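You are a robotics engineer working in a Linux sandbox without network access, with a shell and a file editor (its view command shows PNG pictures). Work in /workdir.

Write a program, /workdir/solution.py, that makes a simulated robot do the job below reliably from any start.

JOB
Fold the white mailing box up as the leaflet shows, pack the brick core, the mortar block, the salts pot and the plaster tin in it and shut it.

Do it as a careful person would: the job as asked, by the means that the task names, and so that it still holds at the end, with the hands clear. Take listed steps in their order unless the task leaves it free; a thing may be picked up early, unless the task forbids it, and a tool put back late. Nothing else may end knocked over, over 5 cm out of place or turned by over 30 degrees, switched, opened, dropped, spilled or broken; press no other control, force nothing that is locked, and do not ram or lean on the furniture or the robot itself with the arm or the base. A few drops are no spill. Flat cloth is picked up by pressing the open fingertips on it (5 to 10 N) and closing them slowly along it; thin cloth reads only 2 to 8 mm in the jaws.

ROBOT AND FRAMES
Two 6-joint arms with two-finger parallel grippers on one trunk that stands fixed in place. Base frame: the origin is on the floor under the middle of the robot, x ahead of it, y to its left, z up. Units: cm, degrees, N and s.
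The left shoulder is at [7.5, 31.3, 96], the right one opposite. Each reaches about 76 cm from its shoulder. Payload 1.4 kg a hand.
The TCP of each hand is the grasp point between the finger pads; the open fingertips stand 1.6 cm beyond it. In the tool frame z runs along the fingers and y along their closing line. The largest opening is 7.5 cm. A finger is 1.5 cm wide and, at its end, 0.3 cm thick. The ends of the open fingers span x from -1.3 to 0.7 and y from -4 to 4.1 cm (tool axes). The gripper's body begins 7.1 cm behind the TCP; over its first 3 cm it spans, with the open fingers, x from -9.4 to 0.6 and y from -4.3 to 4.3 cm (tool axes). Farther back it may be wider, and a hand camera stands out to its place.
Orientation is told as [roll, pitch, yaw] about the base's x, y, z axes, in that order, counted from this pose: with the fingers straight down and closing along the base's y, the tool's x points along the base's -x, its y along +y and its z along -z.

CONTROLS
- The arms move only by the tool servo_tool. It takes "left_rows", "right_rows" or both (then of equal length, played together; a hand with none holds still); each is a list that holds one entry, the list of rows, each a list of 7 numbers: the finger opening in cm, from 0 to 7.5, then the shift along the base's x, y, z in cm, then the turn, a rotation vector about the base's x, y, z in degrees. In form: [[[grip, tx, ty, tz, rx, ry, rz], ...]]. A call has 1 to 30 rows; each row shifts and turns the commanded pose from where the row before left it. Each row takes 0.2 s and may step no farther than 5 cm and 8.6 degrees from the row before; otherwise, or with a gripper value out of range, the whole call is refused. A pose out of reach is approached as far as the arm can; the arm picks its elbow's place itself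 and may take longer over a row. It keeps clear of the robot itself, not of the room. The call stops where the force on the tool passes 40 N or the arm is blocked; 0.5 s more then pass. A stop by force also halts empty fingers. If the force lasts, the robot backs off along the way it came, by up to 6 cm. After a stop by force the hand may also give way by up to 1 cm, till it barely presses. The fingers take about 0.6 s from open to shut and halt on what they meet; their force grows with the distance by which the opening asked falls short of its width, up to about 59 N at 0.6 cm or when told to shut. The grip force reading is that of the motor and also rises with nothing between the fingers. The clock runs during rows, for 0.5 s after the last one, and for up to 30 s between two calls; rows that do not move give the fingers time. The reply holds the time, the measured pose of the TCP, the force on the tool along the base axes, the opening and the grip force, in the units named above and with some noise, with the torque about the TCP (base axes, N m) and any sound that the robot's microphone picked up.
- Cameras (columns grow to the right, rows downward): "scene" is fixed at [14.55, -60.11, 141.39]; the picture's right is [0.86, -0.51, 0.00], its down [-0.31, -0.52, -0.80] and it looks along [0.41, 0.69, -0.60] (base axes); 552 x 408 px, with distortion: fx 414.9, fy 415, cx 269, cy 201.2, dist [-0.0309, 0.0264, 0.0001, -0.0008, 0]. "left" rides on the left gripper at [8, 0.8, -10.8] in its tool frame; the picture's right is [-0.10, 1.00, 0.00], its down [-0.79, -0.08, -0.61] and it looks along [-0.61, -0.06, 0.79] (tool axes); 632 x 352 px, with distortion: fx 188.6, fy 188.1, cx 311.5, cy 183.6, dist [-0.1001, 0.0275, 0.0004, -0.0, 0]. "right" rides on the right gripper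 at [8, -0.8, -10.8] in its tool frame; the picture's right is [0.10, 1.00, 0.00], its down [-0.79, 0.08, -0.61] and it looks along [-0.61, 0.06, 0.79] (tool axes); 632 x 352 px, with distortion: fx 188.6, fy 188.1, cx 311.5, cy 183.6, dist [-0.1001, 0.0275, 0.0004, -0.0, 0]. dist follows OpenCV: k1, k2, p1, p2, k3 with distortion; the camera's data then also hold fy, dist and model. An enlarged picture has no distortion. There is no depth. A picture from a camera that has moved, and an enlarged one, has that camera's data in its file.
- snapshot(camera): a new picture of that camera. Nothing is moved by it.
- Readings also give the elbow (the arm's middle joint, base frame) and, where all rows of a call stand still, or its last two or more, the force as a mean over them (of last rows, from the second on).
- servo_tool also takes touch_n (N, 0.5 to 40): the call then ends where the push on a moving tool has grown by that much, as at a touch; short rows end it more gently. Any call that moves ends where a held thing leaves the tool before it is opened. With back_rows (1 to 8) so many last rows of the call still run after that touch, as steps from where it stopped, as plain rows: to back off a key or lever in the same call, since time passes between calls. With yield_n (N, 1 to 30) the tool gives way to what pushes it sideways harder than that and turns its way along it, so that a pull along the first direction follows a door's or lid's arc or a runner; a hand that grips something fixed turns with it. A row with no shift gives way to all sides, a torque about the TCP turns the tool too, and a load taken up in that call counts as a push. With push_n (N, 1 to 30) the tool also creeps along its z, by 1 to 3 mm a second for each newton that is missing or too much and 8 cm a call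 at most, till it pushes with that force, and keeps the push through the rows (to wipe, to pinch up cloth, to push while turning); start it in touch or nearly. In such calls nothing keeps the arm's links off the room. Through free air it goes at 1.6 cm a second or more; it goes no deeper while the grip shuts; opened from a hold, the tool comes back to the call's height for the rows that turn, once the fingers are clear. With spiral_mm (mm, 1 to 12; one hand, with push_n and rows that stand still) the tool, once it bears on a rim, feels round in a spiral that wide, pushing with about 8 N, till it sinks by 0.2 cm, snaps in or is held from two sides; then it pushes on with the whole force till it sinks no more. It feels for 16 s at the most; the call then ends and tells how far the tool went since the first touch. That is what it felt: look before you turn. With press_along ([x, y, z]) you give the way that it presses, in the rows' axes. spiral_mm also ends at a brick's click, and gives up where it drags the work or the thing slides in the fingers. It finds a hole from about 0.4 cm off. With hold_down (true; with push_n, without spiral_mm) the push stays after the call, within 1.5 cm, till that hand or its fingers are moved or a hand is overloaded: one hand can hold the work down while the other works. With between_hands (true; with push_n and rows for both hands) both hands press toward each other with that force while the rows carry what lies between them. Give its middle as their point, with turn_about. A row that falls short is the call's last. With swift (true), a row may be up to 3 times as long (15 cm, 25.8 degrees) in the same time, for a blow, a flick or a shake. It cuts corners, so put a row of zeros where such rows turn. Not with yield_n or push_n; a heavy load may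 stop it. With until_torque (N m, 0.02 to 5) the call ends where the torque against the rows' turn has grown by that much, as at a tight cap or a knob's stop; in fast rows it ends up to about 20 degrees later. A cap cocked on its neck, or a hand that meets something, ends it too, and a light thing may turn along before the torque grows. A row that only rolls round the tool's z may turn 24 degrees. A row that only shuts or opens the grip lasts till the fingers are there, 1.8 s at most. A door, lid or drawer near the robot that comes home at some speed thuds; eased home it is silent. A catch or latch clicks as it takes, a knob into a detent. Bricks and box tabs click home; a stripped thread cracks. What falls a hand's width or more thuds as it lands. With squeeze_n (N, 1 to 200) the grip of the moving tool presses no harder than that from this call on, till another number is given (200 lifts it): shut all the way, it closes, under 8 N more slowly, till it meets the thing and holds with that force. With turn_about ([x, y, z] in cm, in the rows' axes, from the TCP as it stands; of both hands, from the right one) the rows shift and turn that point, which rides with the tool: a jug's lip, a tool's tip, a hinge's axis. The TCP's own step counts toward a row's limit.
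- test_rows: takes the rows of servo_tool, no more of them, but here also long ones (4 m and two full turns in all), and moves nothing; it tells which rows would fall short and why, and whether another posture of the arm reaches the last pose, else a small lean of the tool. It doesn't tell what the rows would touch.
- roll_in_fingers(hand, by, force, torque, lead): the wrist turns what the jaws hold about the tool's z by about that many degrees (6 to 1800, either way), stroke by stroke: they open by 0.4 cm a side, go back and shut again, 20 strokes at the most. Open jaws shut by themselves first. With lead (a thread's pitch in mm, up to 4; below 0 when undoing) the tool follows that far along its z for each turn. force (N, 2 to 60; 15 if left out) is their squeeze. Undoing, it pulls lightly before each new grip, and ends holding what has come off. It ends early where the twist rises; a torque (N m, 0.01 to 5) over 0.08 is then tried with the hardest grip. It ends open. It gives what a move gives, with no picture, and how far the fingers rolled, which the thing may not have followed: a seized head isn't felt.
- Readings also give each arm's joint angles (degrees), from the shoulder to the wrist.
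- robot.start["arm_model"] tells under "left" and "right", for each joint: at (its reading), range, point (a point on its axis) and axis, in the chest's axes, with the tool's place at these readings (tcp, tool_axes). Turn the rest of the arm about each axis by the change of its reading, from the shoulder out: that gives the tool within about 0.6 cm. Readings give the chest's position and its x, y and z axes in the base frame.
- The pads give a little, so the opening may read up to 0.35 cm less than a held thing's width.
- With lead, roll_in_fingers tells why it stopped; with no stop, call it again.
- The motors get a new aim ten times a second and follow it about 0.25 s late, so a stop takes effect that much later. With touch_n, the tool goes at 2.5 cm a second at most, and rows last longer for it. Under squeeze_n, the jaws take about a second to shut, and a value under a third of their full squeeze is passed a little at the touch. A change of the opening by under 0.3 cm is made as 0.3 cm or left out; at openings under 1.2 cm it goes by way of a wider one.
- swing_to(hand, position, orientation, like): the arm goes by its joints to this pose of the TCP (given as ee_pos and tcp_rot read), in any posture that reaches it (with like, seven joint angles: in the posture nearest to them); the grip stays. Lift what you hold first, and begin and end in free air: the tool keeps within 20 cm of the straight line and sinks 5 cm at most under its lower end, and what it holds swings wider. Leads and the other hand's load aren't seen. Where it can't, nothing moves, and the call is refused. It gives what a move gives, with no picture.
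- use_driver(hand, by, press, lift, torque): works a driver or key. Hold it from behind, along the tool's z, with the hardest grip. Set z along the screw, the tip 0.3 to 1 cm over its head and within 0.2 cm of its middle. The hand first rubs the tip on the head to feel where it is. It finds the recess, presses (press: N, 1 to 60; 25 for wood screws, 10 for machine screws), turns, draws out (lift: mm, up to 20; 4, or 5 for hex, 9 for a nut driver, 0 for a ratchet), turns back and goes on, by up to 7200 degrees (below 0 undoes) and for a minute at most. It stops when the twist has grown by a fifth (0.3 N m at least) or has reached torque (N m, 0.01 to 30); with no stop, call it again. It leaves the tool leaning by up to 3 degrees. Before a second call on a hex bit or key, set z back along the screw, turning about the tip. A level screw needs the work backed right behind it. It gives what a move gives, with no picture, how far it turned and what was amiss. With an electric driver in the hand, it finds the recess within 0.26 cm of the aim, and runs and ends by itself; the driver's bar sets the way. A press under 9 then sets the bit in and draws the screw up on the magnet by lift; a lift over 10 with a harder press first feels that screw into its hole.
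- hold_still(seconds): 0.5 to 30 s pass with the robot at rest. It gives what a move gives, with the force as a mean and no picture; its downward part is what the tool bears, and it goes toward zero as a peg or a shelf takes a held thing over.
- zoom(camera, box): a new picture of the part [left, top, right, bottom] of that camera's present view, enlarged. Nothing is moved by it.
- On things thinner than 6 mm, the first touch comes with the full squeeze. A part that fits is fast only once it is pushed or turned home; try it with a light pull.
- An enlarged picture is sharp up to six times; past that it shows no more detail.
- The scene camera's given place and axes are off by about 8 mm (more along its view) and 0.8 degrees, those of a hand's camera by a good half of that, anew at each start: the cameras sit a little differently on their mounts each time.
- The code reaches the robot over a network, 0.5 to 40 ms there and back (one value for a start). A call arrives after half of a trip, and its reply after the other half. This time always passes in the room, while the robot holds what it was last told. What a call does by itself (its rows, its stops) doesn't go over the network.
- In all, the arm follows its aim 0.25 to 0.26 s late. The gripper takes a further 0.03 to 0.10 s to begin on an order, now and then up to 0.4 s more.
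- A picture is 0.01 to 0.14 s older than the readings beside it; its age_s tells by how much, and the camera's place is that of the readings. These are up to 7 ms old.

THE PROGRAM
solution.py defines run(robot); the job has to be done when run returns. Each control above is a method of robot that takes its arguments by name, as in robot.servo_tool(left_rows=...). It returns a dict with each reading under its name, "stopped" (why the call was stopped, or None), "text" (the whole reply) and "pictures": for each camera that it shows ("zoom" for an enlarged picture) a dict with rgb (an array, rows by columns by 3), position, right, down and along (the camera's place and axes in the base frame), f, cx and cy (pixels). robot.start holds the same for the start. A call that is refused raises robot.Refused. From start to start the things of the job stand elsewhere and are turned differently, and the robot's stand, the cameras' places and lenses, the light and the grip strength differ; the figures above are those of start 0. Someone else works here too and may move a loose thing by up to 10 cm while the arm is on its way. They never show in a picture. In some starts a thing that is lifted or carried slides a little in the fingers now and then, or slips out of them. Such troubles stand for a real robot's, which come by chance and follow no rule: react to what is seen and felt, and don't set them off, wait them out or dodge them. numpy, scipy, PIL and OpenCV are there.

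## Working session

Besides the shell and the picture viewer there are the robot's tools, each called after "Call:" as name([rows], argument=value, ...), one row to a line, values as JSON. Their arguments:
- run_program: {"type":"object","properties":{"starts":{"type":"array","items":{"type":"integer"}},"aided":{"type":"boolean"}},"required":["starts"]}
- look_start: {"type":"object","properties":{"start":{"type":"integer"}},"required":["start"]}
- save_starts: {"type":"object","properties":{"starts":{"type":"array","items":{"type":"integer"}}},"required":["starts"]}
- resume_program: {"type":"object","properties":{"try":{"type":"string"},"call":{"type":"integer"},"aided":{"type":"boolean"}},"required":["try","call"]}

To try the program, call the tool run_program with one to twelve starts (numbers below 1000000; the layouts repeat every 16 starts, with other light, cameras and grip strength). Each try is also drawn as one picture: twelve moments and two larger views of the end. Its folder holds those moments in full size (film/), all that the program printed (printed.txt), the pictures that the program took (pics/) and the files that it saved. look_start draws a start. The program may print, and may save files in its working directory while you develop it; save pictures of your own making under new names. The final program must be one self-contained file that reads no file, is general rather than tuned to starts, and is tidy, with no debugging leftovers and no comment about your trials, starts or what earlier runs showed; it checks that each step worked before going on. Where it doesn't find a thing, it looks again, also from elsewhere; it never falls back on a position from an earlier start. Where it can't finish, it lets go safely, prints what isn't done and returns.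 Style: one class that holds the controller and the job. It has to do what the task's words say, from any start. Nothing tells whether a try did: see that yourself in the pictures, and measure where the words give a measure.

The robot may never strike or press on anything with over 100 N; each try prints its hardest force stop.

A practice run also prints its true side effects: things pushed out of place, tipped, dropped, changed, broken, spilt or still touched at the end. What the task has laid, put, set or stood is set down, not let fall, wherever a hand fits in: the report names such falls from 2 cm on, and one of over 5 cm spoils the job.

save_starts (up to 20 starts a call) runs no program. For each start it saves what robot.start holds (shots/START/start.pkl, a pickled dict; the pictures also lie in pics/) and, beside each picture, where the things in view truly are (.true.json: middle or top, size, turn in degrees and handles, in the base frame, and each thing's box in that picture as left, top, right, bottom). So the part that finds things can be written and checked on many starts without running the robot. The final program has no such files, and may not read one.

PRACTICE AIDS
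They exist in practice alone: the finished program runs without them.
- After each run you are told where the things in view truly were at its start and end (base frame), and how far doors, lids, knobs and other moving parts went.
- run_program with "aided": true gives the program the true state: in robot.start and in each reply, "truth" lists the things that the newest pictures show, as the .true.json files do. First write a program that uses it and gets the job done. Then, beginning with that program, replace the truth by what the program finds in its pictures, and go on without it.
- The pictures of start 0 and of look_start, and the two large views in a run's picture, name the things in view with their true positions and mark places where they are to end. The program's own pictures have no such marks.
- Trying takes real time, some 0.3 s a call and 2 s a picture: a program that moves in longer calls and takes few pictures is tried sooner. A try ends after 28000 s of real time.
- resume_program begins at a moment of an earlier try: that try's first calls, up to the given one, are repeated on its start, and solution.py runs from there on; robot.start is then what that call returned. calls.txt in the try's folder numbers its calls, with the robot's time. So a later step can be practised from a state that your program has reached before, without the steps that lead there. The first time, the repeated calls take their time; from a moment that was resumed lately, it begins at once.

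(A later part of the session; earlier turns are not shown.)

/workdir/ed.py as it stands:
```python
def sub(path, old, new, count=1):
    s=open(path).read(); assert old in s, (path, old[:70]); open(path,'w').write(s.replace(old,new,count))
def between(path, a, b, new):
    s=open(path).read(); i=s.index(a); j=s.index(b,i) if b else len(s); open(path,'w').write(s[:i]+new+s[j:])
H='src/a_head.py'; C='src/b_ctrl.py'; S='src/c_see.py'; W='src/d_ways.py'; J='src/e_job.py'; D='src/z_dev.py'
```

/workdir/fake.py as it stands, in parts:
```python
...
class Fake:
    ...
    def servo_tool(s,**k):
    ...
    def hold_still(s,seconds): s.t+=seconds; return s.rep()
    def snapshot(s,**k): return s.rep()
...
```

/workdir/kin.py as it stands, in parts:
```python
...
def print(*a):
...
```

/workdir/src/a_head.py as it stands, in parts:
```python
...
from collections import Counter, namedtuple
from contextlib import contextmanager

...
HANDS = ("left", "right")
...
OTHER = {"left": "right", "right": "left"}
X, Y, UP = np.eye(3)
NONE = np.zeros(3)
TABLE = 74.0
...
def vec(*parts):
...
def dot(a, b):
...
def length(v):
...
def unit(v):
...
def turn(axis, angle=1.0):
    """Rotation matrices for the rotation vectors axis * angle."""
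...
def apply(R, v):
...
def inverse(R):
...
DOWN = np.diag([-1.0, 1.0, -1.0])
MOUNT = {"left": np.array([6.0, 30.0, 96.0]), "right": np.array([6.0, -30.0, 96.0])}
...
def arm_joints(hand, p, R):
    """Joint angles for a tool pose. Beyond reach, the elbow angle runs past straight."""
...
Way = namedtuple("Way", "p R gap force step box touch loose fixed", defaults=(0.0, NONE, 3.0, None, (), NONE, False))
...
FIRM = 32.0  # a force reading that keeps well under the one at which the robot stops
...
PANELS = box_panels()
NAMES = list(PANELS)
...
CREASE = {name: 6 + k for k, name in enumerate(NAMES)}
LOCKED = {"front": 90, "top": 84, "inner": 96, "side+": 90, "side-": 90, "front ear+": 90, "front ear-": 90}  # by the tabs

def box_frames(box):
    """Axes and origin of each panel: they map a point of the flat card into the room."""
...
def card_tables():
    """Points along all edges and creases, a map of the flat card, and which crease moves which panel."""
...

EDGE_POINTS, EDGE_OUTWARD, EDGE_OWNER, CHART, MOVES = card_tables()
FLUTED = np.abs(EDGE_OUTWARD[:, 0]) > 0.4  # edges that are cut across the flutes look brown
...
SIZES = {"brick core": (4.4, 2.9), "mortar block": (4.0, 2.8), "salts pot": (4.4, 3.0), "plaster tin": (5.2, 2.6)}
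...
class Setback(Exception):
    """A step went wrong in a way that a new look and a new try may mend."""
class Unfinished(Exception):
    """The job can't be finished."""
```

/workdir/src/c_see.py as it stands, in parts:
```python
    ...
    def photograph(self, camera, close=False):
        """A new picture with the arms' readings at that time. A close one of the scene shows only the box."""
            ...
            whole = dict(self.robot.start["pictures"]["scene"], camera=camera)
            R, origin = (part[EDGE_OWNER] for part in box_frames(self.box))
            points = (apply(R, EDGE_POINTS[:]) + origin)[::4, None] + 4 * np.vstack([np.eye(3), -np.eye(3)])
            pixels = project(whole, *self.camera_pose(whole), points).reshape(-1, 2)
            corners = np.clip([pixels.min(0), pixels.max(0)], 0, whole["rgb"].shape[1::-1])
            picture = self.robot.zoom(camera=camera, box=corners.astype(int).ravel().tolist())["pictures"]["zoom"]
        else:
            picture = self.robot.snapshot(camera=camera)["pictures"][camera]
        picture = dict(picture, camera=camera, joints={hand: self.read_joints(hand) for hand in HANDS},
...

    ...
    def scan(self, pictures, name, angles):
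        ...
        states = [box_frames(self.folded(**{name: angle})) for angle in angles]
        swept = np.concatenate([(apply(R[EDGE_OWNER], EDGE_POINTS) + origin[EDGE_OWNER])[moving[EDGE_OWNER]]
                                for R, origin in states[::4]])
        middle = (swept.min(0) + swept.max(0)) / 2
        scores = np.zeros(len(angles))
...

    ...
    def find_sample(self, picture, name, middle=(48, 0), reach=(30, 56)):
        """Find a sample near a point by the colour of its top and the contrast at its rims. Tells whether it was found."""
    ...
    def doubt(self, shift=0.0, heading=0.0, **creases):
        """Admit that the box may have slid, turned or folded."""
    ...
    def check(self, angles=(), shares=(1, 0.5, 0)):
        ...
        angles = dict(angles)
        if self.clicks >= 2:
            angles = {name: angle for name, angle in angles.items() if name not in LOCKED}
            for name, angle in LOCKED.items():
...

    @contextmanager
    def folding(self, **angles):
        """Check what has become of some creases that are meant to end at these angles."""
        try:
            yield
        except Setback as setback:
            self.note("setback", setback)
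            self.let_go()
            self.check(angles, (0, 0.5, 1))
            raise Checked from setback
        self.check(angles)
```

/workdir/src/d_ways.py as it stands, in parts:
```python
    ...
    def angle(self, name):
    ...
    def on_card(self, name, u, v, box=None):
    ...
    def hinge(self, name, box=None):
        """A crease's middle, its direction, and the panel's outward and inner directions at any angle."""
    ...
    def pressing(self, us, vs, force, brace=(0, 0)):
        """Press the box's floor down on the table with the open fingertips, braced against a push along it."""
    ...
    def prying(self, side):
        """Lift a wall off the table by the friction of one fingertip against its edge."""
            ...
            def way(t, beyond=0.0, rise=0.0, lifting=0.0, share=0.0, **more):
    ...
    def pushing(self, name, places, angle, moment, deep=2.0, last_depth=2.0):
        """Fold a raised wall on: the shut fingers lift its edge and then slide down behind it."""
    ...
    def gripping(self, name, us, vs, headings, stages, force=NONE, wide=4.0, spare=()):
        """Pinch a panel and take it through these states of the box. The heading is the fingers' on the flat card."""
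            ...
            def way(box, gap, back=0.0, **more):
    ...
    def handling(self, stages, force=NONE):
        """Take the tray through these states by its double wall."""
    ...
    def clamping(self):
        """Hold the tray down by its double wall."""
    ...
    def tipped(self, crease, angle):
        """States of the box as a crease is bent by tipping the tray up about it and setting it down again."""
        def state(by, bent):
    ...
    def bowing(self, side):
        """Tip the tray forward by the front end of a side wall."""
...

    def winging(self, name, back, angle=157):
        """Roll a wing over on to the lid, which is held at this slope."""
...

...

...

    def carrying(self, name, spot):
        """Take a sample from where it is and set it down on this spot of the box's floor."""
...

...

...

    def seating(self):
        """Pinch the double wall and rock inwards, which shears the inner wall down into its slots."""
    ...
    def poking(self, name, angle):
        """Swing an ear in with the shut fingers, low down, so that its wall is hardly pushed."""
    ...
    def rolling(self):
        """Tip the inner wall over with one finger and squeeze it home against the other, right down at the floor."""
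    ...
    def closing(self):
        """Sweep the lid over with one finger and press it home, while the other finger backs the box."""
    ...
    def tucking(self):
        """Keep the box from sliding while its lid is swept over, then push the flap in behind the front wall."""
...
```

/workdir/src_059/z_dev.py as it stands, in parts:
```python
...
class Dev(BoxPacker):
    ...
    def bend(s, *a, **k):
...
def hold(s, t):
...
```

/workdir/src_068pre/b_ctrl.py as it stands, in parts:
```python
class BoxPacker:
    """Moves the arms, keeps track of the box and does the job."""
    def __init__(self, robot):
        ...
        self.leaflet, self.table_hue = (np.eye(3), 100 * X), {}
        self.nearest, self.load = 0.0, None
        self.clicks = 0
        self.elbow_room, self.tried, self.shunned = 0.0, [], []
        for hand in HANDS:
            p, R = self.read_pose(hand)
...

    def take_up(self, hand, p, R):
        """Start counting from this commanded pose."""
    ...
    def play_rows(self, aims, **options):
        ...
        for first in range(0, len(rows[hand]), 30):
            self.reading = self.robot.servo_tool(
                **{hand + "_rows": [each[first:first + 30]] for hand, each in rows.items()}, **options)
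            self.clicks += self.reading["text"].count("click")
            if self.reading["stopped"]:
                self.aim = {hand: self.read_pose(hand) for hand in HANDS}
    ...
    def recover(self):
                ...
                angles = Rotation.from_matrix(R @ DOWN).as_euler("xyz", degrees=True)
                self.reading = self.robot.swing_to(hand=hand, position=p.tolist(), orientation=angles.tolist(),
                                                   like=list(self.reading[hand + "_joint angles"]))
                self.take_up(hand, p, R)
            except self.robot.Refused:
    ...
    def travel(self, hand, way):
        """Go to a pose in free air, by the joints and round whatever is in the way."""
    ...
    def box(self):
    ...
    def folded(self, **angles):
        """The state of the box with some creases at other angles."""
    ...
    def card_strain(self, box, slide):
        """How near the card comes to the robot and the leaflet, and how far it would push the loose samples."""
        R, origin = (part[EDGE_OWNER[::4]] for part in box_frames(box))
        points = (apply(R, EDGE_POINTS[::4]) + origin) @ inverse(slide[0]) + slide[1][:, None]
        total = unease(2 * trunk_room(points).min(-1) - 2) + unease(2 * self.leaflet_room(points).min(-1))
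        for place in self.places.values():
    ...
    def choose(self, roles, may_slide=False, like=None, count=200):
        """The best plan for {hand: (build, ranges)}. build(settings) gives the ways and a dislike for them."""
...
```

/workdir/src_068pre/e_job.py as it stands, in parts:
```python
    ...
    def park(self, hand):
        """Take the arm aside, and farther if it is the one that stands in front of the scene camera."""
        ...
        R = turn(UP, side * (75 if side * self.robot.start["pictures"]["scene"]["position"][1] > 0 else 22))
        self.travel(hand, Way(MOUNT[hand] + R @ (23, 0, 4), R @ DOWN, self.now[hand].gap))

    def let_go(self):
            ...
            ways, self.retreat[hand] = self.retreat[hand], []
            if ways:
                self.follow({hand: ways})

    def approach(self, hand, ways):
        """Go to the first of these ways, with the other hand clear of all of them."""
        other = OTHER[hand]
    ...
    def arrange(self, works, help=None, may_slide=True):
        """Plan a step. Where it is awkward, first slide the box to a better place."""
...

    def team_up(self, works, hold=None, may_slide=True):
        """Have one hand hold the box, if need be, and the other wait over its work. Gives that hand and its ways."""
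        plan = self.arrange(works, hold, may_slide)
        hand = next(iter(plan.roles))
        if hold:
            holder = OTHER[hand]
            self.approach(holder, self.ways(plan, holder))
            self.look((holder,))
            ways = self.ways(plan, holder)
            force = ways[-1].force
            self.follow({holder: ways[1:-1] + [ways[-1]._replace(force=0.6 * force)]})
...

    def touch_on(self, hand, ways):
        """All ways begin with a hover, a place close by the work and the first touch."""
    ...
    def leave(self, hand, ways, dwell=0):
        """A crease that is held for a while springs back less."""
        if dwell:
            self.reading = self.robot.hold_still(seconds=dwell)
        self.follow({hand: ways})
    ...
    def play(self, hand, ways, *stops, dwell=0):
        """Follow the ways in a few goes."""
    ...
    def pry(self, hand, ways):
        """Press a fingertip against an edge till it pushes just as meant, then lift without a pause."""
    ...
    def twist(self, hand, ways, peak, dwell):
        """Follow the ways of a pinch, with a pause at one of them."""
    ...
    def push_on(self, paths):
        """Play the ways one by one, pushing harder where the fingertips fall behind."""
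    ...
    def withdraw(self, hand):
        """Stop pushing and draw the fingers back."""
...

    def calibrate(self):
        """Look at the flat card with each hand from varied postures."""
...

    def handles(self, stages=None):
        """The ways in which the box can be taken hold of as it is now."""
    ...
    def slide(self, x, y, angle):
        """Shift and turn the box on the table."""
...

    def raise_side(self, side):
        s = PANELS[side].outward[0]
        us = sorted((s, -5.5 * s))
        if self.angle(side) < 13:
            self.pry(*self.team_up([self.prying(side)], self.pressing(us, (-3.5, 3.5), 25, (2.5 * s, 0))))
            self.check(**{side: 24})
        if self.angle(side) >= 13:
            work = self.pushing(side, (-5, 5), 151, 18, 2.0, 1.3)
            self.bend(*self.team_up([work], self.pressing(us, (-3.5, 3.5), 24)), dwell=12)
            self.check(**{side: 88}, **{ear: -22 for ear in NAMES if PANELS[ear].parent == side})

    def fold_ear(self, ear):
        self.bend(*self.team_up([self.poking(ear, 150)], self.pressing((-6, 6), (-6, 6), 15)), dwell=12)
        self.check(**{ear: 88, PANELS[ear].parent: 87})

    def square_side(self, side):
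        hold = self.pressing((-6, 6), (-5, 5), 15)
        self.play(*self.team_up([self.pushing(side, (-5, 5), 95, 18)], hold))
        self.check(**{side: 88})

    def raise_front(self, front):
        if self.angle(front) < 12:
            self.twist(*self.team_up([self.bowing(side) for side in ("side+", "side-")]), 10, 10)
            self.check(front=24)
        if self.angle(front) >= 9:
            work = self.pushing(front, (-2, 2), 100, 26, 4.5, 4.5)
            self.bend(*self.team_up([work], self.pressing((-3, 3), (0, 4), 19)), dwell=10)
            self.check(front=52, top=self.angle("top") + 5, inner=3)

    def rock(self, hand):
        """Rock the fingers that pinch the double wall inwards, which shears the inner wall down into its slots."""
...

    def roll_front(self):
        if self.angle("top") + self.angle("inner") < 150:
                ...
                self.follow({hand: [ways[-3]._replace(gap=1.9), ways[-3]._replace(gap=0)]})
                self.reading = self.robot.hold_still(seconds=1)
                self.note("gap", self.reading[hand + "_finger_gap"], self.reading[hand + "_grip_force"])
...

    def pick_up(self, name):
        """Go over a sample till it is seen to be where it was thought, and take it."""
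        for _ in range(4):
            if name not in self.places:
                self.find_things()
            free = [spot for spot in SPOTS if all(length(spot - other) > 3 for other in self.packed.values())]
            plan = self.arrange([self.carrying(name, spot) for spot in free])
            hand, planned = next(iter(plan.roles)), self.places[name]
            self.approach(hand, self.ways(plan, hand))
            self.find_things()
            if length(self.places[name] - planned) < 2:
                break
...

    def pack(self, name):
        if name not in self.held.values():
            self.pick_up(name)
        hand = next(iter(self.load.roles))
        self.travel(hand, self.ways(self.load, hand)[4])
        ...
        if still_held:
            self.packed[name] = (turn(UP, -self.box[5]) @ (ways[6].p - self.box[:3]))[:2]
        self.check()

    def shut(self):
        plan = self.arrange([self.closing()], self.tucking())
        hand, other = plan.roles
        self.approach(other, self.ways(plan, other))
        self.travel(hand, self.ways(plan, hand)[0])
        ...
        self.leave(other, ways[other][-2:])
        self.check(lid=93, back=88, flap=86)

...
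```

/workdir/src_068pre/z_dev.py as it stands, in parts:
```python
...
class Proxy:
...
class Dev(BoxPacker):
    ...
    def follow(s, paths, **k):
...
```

```bash
cd /workdir && python3 - <<'E'
from ed import *
sub(H,'from contextlib import contextmanager','from contextlib import contextmanager, suppress')
between(S,'    @contextmanager',None,'''    @contextmanager
    def folding(self, **angles):
        """After a move, whether it went well or not, check how far some creases have gone towards these angles."""
        shares = 1, 0.5, 0
        try:
            yield
        except Setback as setback:
            self.note("setback", setback)
            self.let_go()
            shares = shares[::-1]
        self.check(angles, shares)

''')
sub(S,'self.robot.zoom(camera=camera, box=corners.astype(int).ravel().tolist())["pictures"]["zoom"]','self.call("zoom", camera=camera, box=corners.astype(int).ravel().tolist())["pictures"]["zoom"]')
sub(S,'self.robot.snapshot(camera=camera)["pictures"][camera]','self.call("snapshot", camera=camera)["pictures"][camera]')
sub(S,'''            R, origin = (part[EDGE_OWNER] for part in box_frames(self.box))
            points = (apply(R, EDGE_POINTS[:]) + origin)[::4, None] + 4 * np.vstack([np.eye(3), -np.eye(3)])
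''','''            points = edges_of(self.box)[::4, None] + 4 * np.vstack([np.eye(3), -np.eye(3)])
''')
sub(S,'''        swept = np.concatenate([(apply(R[EDGE_OWNER], EDGE_POINTS) + origin[EDGE_OWNER])[moving[EDGE_OWNER]]
                                for R, origin in states[::4]])
''','''        swept = np.concatenate([edges_of(self.folded(**{name: angle}))[moving[EDGE_OWNER]] for angle in angles[::4]])
''')
sub(C,'''        R, origin = (part[EDGE_OWNER[::4]] for part in box_frames(box))
        points = (apply(R, EDGE_POINTS[::4]) + origin) @ inverse(slide[0]) + slide[1][:, None]
''','''        points = edges_of(box)[::3] @ inverse(slide[0]) + slide[1][:, None]
''')
sub(H,'''EDGE_POINTS, EDGE_OUTWARD, EDGE_OWNER, CHART, MOVES = card_tables()''','''def edges_of(box):
    """Points on all edges of the box in this state."""
    R, origin = box_frames(box)
    return apply(R[EDGE_OWNER], EDGE_POINTS) + origin[EDGE_OWNER]


EDGE_POINTS, EDGE_OUTWARD, EDGE_OWNER, CHART, MOVES = card_tables()''')
sub(C,'''    def take_up(self, hand, p, R):''','''    def call(self, control, **arguments):
        """Use one of the robot's controls, keep its readings and count the tabs that are heard to click home."""
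        reply = getattr(self.robot, control)(**arguments)
        self.clicks += reply["text"].count("click")
        if "left_ee_pos" in reply:
            self.reading = reply
        return reply

    def take_up(self, hand, p, R):''')
sub(C,'''            self.reading = self.robot.servo_tool(
                **{hand + "_rows": [each[first:first + 30]] for hand, each in rows.items()}, **options)
            self.clicks += self.reading["text"].count("click")
''','''            self.call("servo_tool", **{hand + "_rows": [each[first:first + 30]] for hand, each in rows.items()}, **options)
''')
sub(C,'''                self.reading = self.robot.swing_to(hand=hand, position=p.tolist(), orientation=angles.tolist(),
                                                   like=list(self.reading[hand + "_joint angles"]))
''','''                self.call("swing_to", hand=hand, position=p.tolist(), orientation=angles.tolist(),
                          like=list(self.reading[hand + "_joint angles"]))
''')
sub(C,'''        self.nearest, self.load = 0.0, None
        self.clicks = 0
        self.elbow_room, self.tried, self.shunned = 0.0, [], []
''','''        self.nearest, self.load, self.hold = 0.0, None, None
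        self.clicks = 0
        self.tries, self.passed, self.plans = Counter(), set(), {}
        self.elbow_room, self.tried, self.shunned = 0.0, [], []
''')
s=open(J).read()
s=s.replace('self.reading = self.robot.hold_still(seconds=dwell)','self.call("hold_still", seconds=dwell)').replace('self.reading = self.robot.hold_still(seconds=1)','self.call("hold_still", seconds=1)')
open(J,'w').write(s)
between(J,'    def team_up(','    def touch_on(','''    def press(self, holder, ways):
        """Hold the box down till let_go, as hard as the force reading allows."""
        force = ways[-1].force
        self.follow({holder: ways[1:-1] + [ways[-1]._replace(force=0.6 * force)]})
        spare = FIRM - length(np.array(self.reading[holder + "_wrist_force"]))
        self.follow({holder: [ways[-1]._replace(force=force * min(1, 0.6 + spare / length(force)))]})
        self.retreat[holder] = [ways[1]._replace(step=0.2 if ways[1].gap > 5 else 1), ways[0]]
        self.doubt(0.2, 0.5)

    def team_up(self, works, hold=None, may_slide=True):
        """Have one hand hold the box, if need be, and the other wait over its work. Gives that hand and its ways."""
        plan = self.arrange(works, hold, may_slide)
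        hand = next(iter(plan.roles))
        if hold:
            holder = OTHER[hand]
            self.approach(holder, self.ways(plan, holder))
            self.look((holder,))
            self.hold = self.ways(plan, holder)
            self.press(holder, self.hold)
        self.approach(hand, self.ways(plan, hand))
        self.look()
        return hand, self.ways(plan, hand)

''')
between(J,'    def calibrate(','    def handles(','''    def views(self):
        """Pictures of the table, one by one: the scene camera's, and then from the hands held over its parts."""
        yield self.photograph("scene")
        for x, y in ((40, 8), (40, 35), (58, 35)):
            for hand in HANDS:
                with suppress(Setback):
                    self.view(hand, vec(x, y * np.sign(MOUNT[hand][1]), TABLE), (18, 26))
                    yield self.photograph(hand)

    def view(self, hand, target, heights):
        self.approach(hand, self.ways(self.choose({hand: self.viewing(hand, target, heights)}, count=120), hand))

    def peer(self, panels, attempt):
        """Hold a hand's camera over some panels and take the other arm out of the way."""
        middle = edges_of(self.box)[panels[EDGE_OWNER]].mean(0)
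        hand = HANDS[(attempt + int(middle[1] > 0)) % 2]
        with suppress(Setback):
            self.park(OTHER[hand])
            self.view(hand, middle, (10, 18))

    def calibrate(self, hand):
        """Look at the flat card from varied postures."""
        ways, wrists = [], []
        for _ in range(6):
            family = self.viewing(hand, self.on_card("base", 0, 4), (8, 16), wrists)
            ways += self.ways(self.choose({hand: family}, count=120), hand)
            wrists.append(arm_joints(hand, *ways[-1][:2])[3:])
        for i in np.argsort([wrist[2] for wrist in wrists]):
            with suppress(Setback):
                self.approach(hand, [ways[i]._replace(gap=0.0)])
                self.look((hand,))

    def find_samples(self, names):
        """Look till these samples are found. Gives those that weren't."""
        for picture in self.views():
            names = [name for name in names if not self.find_sample(picture, name)]
            if not names:
                break
        return names

    def stand_clear(self):
        for hand in HANDS:
            with suppress(Setback):
                self.park(hand)

    def survey(self):
        self.stand_clear()
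        for what, find in (("card", self.find_card), ("leaflet", self.find_leaflet)):
            if not any(find(picture) for picture in self.views()):
                raise Unfinished("the %s can't be found" % what)
        for hand in HANDS:
            self.calibrate(hand)
            self.stand_clear()
        self.find_samples(SIZES)

    def doubled(self):
        """Whether the inner wall is down."""
        return self.angle("top") + self.angle("inner") >= 150

''')
sub(J,'''        if self.clicks >= 2:
            return [self.handling(stages)]''','''        if self.doubled():
            return [self.handling(stages)]''')
sub(J,'''        self.travel(hand, Way(MOUNT[hand] + R @ (23, 0, 4), R @ DOWN, self.now[hand].gap))
''','''        place = MOUNT[hand] + R @ (23, 0, 4)
        if length(place - self.now[hand].p) > 0.5:
            self.travel(hand, Way(place, R @ DOWN, self.now[hand].gap))
''')
between(J,'    def raise_side(','    def rock(','''    def raise_side(self, side):
        s = PANELS[side].outward[0]
        us = sorted((s, -5.5 * s))
        if self.angle(side) < 13:
            with self.folding(**{side: 25}):
                self.pry(*self.team_up([self.prying(side)], self.pressing(us, (-3.5, 3.5), 25, (2.5 * s, 0))))
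        if self.angle(side) >= 13:
            with self.folding(**{side: 89}, **{ear: -22 for ear in EARS[side]}):
                work = self.pushing(side, (-5, 5), 151, 18, 2.0, 1.3)
                self.bend(*self.team_up([work], self.pressing(us, (-3.5, 3.5), 24)), dwell=12)

    def fold_ear(self, ear):
        side = PANELS[ear].parent
        with self.folding(**{ear: 90, side: self.angle(side) - 2}):
            self.bend(*self.team_up([self.poking(ear, 150)], self.pressing((-6, 6), (-6, 6), 15)), dwell=12)

    def square_side(self, side):
        with self.folding(**{side: 88}):
            self.play(*self.team_up([self.pushing(side, (-5, 5), 95, 18)], self.pressing((-6, 6), (-5, 5), 15)))

    def raise_front(self, front):
        if self.angle(front) < 12:
            with self.folding(front=29):
                self.twist(*self.team_up([self.bowing(side) for side in EARS]), 10, 10)
        if self.angle(front) >= 9:
            with self.folding(front=52, top=self.angle("top") + 2, inner=self.angle("inner") + 1):
                work = self.pushing(front, (-2, 2), 100, 26, 4.5, 4.5)
                self.bend(*self.team_up([work], self.pressing((-3, 3), (0, 4), 19)), dwell=10)

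''')
between(J,'    def roll_front(','    def pick_up(','''    def roll(self, hand, ways):
        """Roll the inner wall over and pinch it. Unless it has clicked home, the box is held down as the fingers leave."""
        self.touch_on(hand, ways)
        self.push_on({hand: ways[3:-3]})
        for _ in range(4):
            self.follow({hand: [ways[-3]._replace(gap=1.9), ways[-3]._replace(gap=0)]})
            self.call("hold_still", seconds=1)
            self.note("gap", self.reading[hand + "_finger_gap"], self.reading[hand + "_grip_force"])
            if self.reading[hand + "_finger_gap"] < 0.95:
                break
        else:
            self.withdraw(hand)
            raise Setback("the inner wall doesn't close")
        if self.clicks < 2:
            self.let_go()
            self.rock(hand)
        if self.clicks < 2:
            self.follow({hand: [ways[-3]._replace(gap=0, force=-3 * UP)]})
            with suppress(Setback):
                self.travel(OTHER[hand], self.hold[0])
                self.press(OTHER[hand], self.hold)
        self.follow({hand: [self.now[hand]._replace(force=NONE, gap=1.5, step=0.3)]}, squeeze_n=200)
        self.leave(hand, ways[-2:])

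    def roll_front(self, _):
        with self.folding(front=90, top=75, inner=105):
            if self.doubled():
                self.play(*self.team_up([self.seating()]))
            else:
                self.roll(*self.team_up([self.rolling()], self.pressing((-3, 3), (2, 5), 19)))

    def raise_back(self, back):
        with self.folding(back=31):
            self.twist(*self.team_up([self.handling(lambda: self.tipped(back, 75), -2 * UP)]), 10, 10)

    def fold_wing(self, wing):
        with self.folding(**{wing: 92, "back": self.angle("back"), "flap": self.angle("flap")}):
            works = [self.winging(wing, raised) for raised in (4, 24)]
            self.twist(*self.team_up(works, self.pressing((-6, 6), (-4.5, -1), 15)), 8, 12)

    def fold_flap(self, flap):
        with self.folding(flap=67, back=self.angle("back")):
            self.twist(*self.team_up([self.flapping(raised) for raised in (-11, 1)], self.clamping()), 8, 10)

''')
sub(J,'''            if name not in self.places:
                self.find_things()
            free''','''            free''')
sub(J,'''            hand, planned = next(iter(plan.roles)), self.places[name]
            self.approach(hand, self.ways(plan, hand))
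            self.find_things()
''','''            hand = next(iter(plan.roles))
            self.approach(hand, self.ways(plan, hand))
            planned = self.places.pop(name)
            if not any(self.find_sample(self.photograph(camera), name, planned, (12, 12))
                       for camera in (hand, OTHER[hand], "scene")):
                raise Setback("the %s isn't there" % name)
''')
sub(J,'''    def pack(self, name):
        if name not in self.held.values():
            self.pick_up(name)
''','''    def on_floor(self, point):
        """A point's u and v on the floor of the box."""
        return (turn(UP, -self.box[5]) @ (point - self.box[:3]))[:2]

    def pack(self, name):
        if name not in self.held.values():
            if name not in self.places and self.find_samples([name]):
                raise Setback("the %s can't be found" % name)
            if (np.abs(self.on_floor(self.places[name]) - (0, 1)) < (6.6, 3.3)).all():
                self.packed[name] = self.on_floor(self.places.pop(name))
                return
            self.pick_up(name)
''')
sub(J,"self.packed[name] = (turn(UP, -self.box[5]) @ (ways[6].p - self.box[:3]))[:2]","self.packed[name] = self.on_floor(ways[6].p)")
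sub(J,'''    def shut(self):
        plan = self.arrange([self.closing()], self.tucking())
        hand, other = plan.roles
''','''    def close_lid(self, plan):
        hand, other = plan.roles
''')
between(J,'        self.check(lid=93, back=88, flap=86)',None,'''
    def shut(self, _):
        with self.folding(lid=93, back=88, flap=86):
            self.close_lid(self.arrange([self.closing()], self.tucking()))

    # ------------------------------------------------------------ the job

    def steps_left(self):
        """The steps of the leaflet that are still to be done or have come undone, each with what it is done to."""
        def folds(step, names, good, enough):
            """A fold that has once been good, or has been tried twice, only needs to be good enough."""
            self.passed |= {(step, name) for name in names if self.angle(name) >= good or self.tries[step, name] >= 2}
            return [(step, name) for name in names if self.angle(name) < (enough if (step, name) in self.passed else good)]

        if self.angle("back") + self.angle("lid") > 170:
            return []
        steps = []
        if not self.doubled():
            sides = sorted(EARS, key=lambda side: abs(self.hinge(side)[0][0] - 37))
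            steps += folds("raise_side", [side for side in sides if max(map(self.angle, EARS[side])) < 45], 80, 70)
            steps += folds("fold_ear", EARS["side+"] + EARS["side-"], 80, 70)
            steps += folds("square_side", sides, 83, 70)
            steps += folds("raise_front", ["front"], 40, 30)
        if self.clicks < 2 and not (self.doubled() and self.tries["roll_front", "inner"] > 6):
            steps += [("roll_front", "inner")]
        steps += folds("raise_back", ["back"], 22, 15)
        steps += folds("fold_wing", ["wing+", "wing-"], 85, 80)
        steps += folds("fold_flap", ["flap"], 56, 48)
        return steps + [("pack", name) for name in SIZES if name not in self.packed] + [("shut", "lid")]

    def attempt(self, step, name):
        """Try a step in a way that hasn't been tried before."""
        self.tries[step, name] += 1
        if self.tries[step, name] > 10:
            raise Unfinished("ten tries at a step have failed")
        self.note("try", step, name)
        self.elbow_room *= self.tries[step, name] > 1
        self.tried = self.plans.setdefault((step, name), [])
        self.shunned = list(self.tried)
        try:
            getattr(self, step)(name)
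        except Setback as setback:
            self.note("setback", setback)
            self.let_go()
            self.check()

    def give_up(self):
        """Put back a sample that is still in the fingers, and take the hands away."""
        self.let_go()
        for hand in HANDS:
            if self.held[hand] in SIZES:
                ways = self.ways(self.load, hand)
                with suppress(Setback):
                    self.travel(hand, ways[3])
                    self.follow({hand: [ways[2]._replace(step=1)] + ways[1::-1]})
                self.held[hand] = None

    def do_job(self):
        try:
            self.survey()
            while self.steps_left():
                self.attempt(*self.steps_left()[0])
                if not self.steps_left():
                    self.stand_clear()
                    self.check({"lid": 93, "back": 88})
        except (Unfinished, self.robot.Refused) as reason:
            left = ", ".join("%s (%s)" % (step.replace("_", " "), name) for step, name in self.steps_left())
            print("Stopped, since %s. Not done: %s." % (reason, left))
            self.give_up()
        self.stand_clear()


def run(robot):
    BoxPacker(robot).do_job()
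''')
sub(J,'''            if ways:
                self.follow({hand: ways})

    def approach''','''            if ways:
                with suppress(Setback):
                    self.follow({hand: ways})

    def approach''')
sub(H,'''LOCKED = {''','''EARS = {side: [name for name in NAMES if PANELS[name].parent == side] for side in ("side+", "side-")}
LOCKED = {''')
between(W,'    def winging(','    def carrying(','''    def winging(self, name, raised, angle=157):
        """Roll a wing over on to the lid, which is held higher by so much."""
        def stages():
            first, back, flap = max(self.angle(name), 25), self.angle("back"), self.angle("flap")
            boxes = [self.folded(**{name: first})]
            boxes += [self.folded(back=back + raised, flap=flap + min(0, 120 - t), **{name: t})
                      for t in [*np.linspace(first, angle, 6), 120, 94]]
            return boxes + [self.folded(back=back + 4, **{name: 94})]

        s = PANELS[name].outward[0]
        return self.gripping(name, sorted((13.1 * s, 13.6 * s)), (23.4, 23.9), (-125 - 15 * s, -55 - 15 * s), stages,
                             wide=6.5, spare=("flap", "lid"))

    def flapping(self, raised, angle=113):
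        """Bend the flap only so far that it will still press against the front wall from inside."""
        def stages():
            back = self.angle("back")
            first, last = self.box, self.folded(back=back + raised, flap=angle)
            return [first + t * (last - first) for t in np.linspace(0, 1, 7)] + [
                self.folded(back=back + by, flap=t) for by, t in ((raised, 85), (9, 69), (-1, 67))]

        return self.gripping("flap", (-6, 6), (30, 30.4), (-145, -35), stages)

    def viewing(self, hand, target, heights, shunned=()):
        """Hold the camera over a point, with the wrist unlike it was before."""
        def build(a):
            R = turn(vec(a["about x"], a["about y"], 0)) @ turn(UP, a["heading"]) @ DOWN
            p = target + vec(a["x"], a["y"] * np.sign(MOUNT[hand][1]), a["z"])
            at, axis = self.camera_mount[hand]
            facing = dot(apply(R, unit(axis[:, 2] - 0.25 * axis[:, 1])), unit(target - p - apply(R, at)))
            joints = arm_joints(hand, p, R)
            alike = sum(np.exp(-length((joints[..., 3:] - wrist) / (25, 25, 60)) ** 2 / 2) for wrist in shunned)
            return [Way(p, R, self.now[hand].gap)], alike + 3 * (1 - facing) + np.maximum(42 - joints[..., 2], 0) / 10

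        return build, {"x": (-14, 6), "y": (-5, 16), "z": heights, "about x": (-35, 35), "about y": (-35, 35),
                       "heading": (-180, 180)}

''')
E
grep -n "def Dev\|class Dev" src/z_dev.py
```

```text
49:class Dev(BoxPacker):
```

```bash
cd /workdir; ls; wc -l src/*.py; cat mk.sh; cat src/z_dev.py
```

```text
__pycache__
ed.py
exp.py
fake.py
fc2.py
fc3.py
fitcam.py
fitcol.py
fitkin.py
fo.py
fr.py
gapchk.py
kin.py
lay.py
looks.py
main.py
mk.sh
mont.py
off.py
old_closing.txt
old_d_job.txt
old_stroking.txt
ov.py
pics
plan.py
recs.py
rollsum.py
runs
sec.py
shots
solution.py
src
src_059
src_067
src_068pre
start0
study.py
summ.sh
t1.py
t_cal.py
t_chk.py
t_chk0.py
t_col.py
t_find.py
t_fit.py
t_hov.py
t_hov2.py
t_jolt.py
v1.py
v2.py
vd.py
vis.py
wr.py
x_pry.py
   406 src/a_head.py
   397 src/b_ctrl.py
   370 src/c_see.py
   380 src/d_ways.py
   486 src/e_job.py
   133 src/z_dev.py
  2172 total
#!/bin/bash
# usage: mk.sh 'python dict for CONFIG'
cd /workdir; cat src/a_head.py src/b_ctrl.py src/c_see.py src/d_ways.py src/e_job.py > main.py
cat main.py src/z_dev.py > solution.py; echo "CONFIG = ${1:-{\}}" >> solution.py
python3 -m py_compile solution.py


# ================= development harness =================
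import os, pickle, time, traceback, sys
np.set_printoptions(precision=2, suppress=True, linewidth=220)
import types
_m = types.ModuleType('solmod'); sys.modules['solmod'] = _m; _m.Way = Way; Way.__module__ = 'solmod'
LIVE = 'runs' in os.getcwd()
def LOG(*a):
    if LIVE:
        with open('log.txt', 'a') as f: print(*a, file=f)
    else: print(*a, flush=True)
def DUMP(name, x):
    if LIVE:
        with open(name, 'ab') as f: pickle.dump(x, f)
def START(): return int(os.getcwd().split('start')[-1].split('_')[0]) if LIVE else int(os.environ.get('START', 0))
PART = {'front wall': 'front', 'wall top': 'top', 'inner wall': 'inner', 'back wall': 'back', 'lid': 'lid', 'lid flap': 'flap'}
for _w, _t in (('right', '+'), ('left', '-')):
    PART.update({_w + ' side': 'side' + _t, _w + ' front ear': 'front ear' + _t, _w + ' back ear': 'back ear' + _t, _w + ' lid wing': 'wing' + _t})
SHORT = {n: n.replace('front ear', 'fe').replace('back ear', 'be').replace('side', 's').replace('wing', 'w') for n in NAMES}
class Proxy:
    def __init__(s, r, calls=0):
        s.r = r; s.start = r.start; s.Refused = r.Refused; s.calls = calls; s.moves = 0; s.truth = {}; s.age = {}; s.absorb(r.start)
    def absorb(s, rep):
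        T = rep.get('truth') or []
        if isinstance(T, dict): T = T['things']
        T = {t['name'].replace('white mailing box ', ''): t for t in T}
        s.age.update({k: s.moves for k in T}); s.truth.update(T)
    def __getattr__(s, n):
        def f(**k):
            s.calls += 1; s.moves += n not in ('snapshot', 'zoom'); rep = getattr(s.r, n)(**k); s.absorb(rep)
            for l in rep.get('text', '').split('\n'):
                if any(w in l.lower() for w in ('sound', 'heard', 'click', 'thud', 'out of reach')): LOG(f'   ## c{s.calls}', l[-100:])
            if rep.get('stopped'): LOG(f'   ## c{s.calls} stopped', rep['stopped'])
            return rep
        return f
    def angles(s): return {PART[k]: t['now'] for k, t in s.truth.items() if k in PART and s.age.get(k) == s.moves}
    def text(s, full=False):
        b = s.truth.get('white mailing box')
        if not b: return ''
        now = {SHORT[PART[k]]: round(t['now']) for k, t in sorted(s.truth.items()) if k in PART}; now['at'] = '%.1f,%.1f,%.0f/%s' % (*b['centre'][:2], b['yaw'], b['tilt'])
        old = s.__dict__.setdefault('shown', {k: 0 for k in SHORT.values()})
        new = {k: v for k, v in now.items() if full and v or (v != old.get(k) if k == 'at' else abs(v - old.get(k, 0)) > 1)}; old.update(new)
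        return ' '.join(f'{k}={v}' for k, v in new.items())
def fmt(x):
    if isinstance(x, Plan): return f'{x.cost:.1f} ' + ' '.join(h[0] + fmt(v) for h, v in x.settings.items()) + (' SLIDE' + fmt(x.slide) if x.slide else '')
    if isinstance(x, dict): return '{' + ' '.join(f'{k}:{fmt(v)}' for k, v in x.items()) + '}'
    return f'{x:.2g}' if isinstance(x, float) and abs(x) < 10 else f'{x:.0f}' if isinstance(x, float) else str(x)
class Dev(BoxPacker):
    cheat = True
    def note(s, *a): LOG(f' c{s.robot.calls}', *map(fmt, a))
    def follow(s, paths, **k):
        super().follow(paths, **k)
        for h in paths:
            if s.now[h].step >= 2 and not s.now[h].force.any() and length(s.miss(h)) < 0.7:
                t = s.robot.text()
                if t: LOG(f"   . c{s.robot.calls} {h[0]} |", t)
                continue
            LOG(f"   . c{s.robot.calls} {h[0]} z{(lambda p, R: p[2] + TIP * R[2, 2] - TABLE)(*s.true_pose(h)):.1f}", *np.round(turn(UP, -s.box[5]) @ s.miss(h), 1), 'F', *np.round(turn(UP, -s.box[5]) @ s.felt(h), 1), *(['g', s.reading[h + '_finger_gap']] if s.now[h].gap or s.held[h] else []), '|', s.robot.text())
    def send(s, aims, **k):
        try: return super().send(aims, **k)
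        finally: s.record()
    def record(s):
        box = s.box.copy()
        for k, t in s.robot.truth.items():
            if k in PART: box[CREASE[PART[k]]] = t['now']
        rec = dict(call=s.robot.calls, box=box, truth=dict(s.robot.truth), hands={})
        for h in HANDS:
            q = s.read_joints(h); F = s.felt(h)
            rec['hands'][h] = (*s.true_pose(h, q - LINK_GIVE * joint_load(h, q, F)), s.reading[h + '_finger_gap'], F, s.now[h].p, s.now[h].R, s.now[h].gap)
        DUMP('rec.pkl', rec)
    def develop(s, p):
        s.__dict__.setdefault('raw', []).append(dict(p, rgb=cv2.imencode('.png', p['rgb'])[1]))
        return super().develop(p)
    def event(s, kind, before, **more):
        DUMP('looks.pkl', dict(kind=kind, call=s.robot.calls, pictures=s.__dict__.pop('raw', []), before=before, state=s.state.copy(), spread=s.spread.copy(), mount=s.camera_mount,
             truth=dict(s.robot.truth), angles=s.robot.angles(), packed=dict(s.packed), places=dict(s.places), **more))
    def things_cheat(s):
        for n, t in s.robot.truth.items():
            if n in SIZES and n not in s.packed and n not in s.held.values():
                s.places[n] = np.array(t['centre'])
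                if n == 'mortar block': s.headings[n] = t['yaw']
    def find_card(s):
        if not s.cheat: return super().find_card()
        for c in HANDS + ('scene',): s.photograph(c)
        s.event('find_card', (s.state.copy(), s.spread.copy()))
        b = s.robot.truth['white mailing box']; s.things_cheat()
        s.expect(0, b['centre'][0], 1); s.expect(1, b['centre'][1], 1); s.expect(5, b['yaw'], 2)
        foot = {0: 74, 1: 69, 2: 57, 3: 75, 4: 63, 5: 71, 6: 72, 7: 62, 8: 58, 9: 63, 10: 71, 11: 67, 12: 67, 13: 62, 14: 71, 15: 62}[START() % 16]
        s.to_leaflet = np.hypot(np.maximum(foot - FLOOR_PLAN[..., 0], 0), np.maximum(np.abs(FLOOR_PLAN[..., 1] - b['centre'][1]) - 30, 0))
        s.look(('scene',))
    def find_things(s):
        for c in HANDS + ('scene',): s.photograph(c)
        s.event('things', (s.state.copy(), s.spread.copy())); s.things_cheat()
    def look(s, cameras=('scene',) + HANDS, expected=None):
        before = s.state.copy(), s.spread.copy()
        pictures = [s.photograph(c, True) for c in cameras]
        if expected is not None: s.doubt(0.5, 2)
        for n, v in s.robot.angles().items():
            if abs(v - s.angle(n)) > 1: s.expect(n, v, 1)
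        b = s.robot.truth['white mailing box']
        if s.robot.age['white mailing box'] == s.robot.moves:
            if length(s.box[:2] - b['centre'][:2]) > 2 or abs((s.box[5] - b['yaw'] + 180) % 360 - 180) > 4:
                LOG('   POSE OFF', s.box[[0, 1, 5]], b['centre'][:2], b['yaw'])
                s.expect(0, b['centre'][0], 1); s.expect(1, b['centre'][1], 1); s.expect(5, s.box[5] + (b['yaw'] - s.box[5] + 180) % 360 - 180, 2)
        s.state, s.spread, t = s.fit(pictures)
        s.event('look' if expected is None else 'check', before, expected=expected)
        if expected is not None: LOG(f' c{s.robot.calls} check {int(t[1].sum())}/{int(t[0].sum())}', ' '.join(f'{SHORT[n]}={s.angle(n):.0f}' for n in expected), '@', *np.round(s.box[[0, 1, 5]], 1))
        return t
    def check(s, **angles):
        if not LIVE:
            for n, v in angles.items(): s.expect(n, v, 1)
            if angles.get('top') == 90: s.clicks = 2
            return
        s.look(expected=angles)
def run(robot):
    first = 0; job = None
    src = CONFIG.get('resume', {}); src = src.get(START()) if isinstance(src, dict) else src
    if src and robot.start.get('clock', 0) > 0.01:
        calls, D, first, start = pickle.load(open(f'/workdir/runs/{src}.pkl', 'rb'))
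        job = Dev.__new__(Dev); job.__dict__.update(D); job.robot = Proxy(robot, calls); job.robot.truth = {**job.old_truth, **job.robot.truth}; job.robot.start = start; job.load = None
    else: job = Dev(Proxy(robot))
    job.cheat = CONFIG.get('cheat', True)
    steps = job.steps()
    if 'exp' in CONFIG:
        G = dict(globals()); exec(open('/workdir/' + CONFIG['exp']).read(), G); steps[CONFIG['at']:] = [lambda: G['experiment'](job)]
    for i in range(first, min(len(steps), CONFIG.get('until', 99))):
        LOG(f'== {i} call {job.robot.calls} t={job.reading["clock"]:.0f} cpu={time.process_time():.0f}')
        try: steps[i]()
        except Exception: LOG(traceback.format_exc()[-400:]); break
        job.old_truth = job.robot.truth
        if LIVE: pickle.dump((job.robot.calls, {k: v for k, v in job.__dict__.items() if k not in ('robot', 'load')}, i + 1, dict(job.robot.start)), open(f'state{i + 1}.pkl', 'wb'))
    LOG(f'== end call {job.robot.calls} t={job.reading["clock"]:.0f} cpu={time.process_time():.0f}', job.robot.text(True))
```

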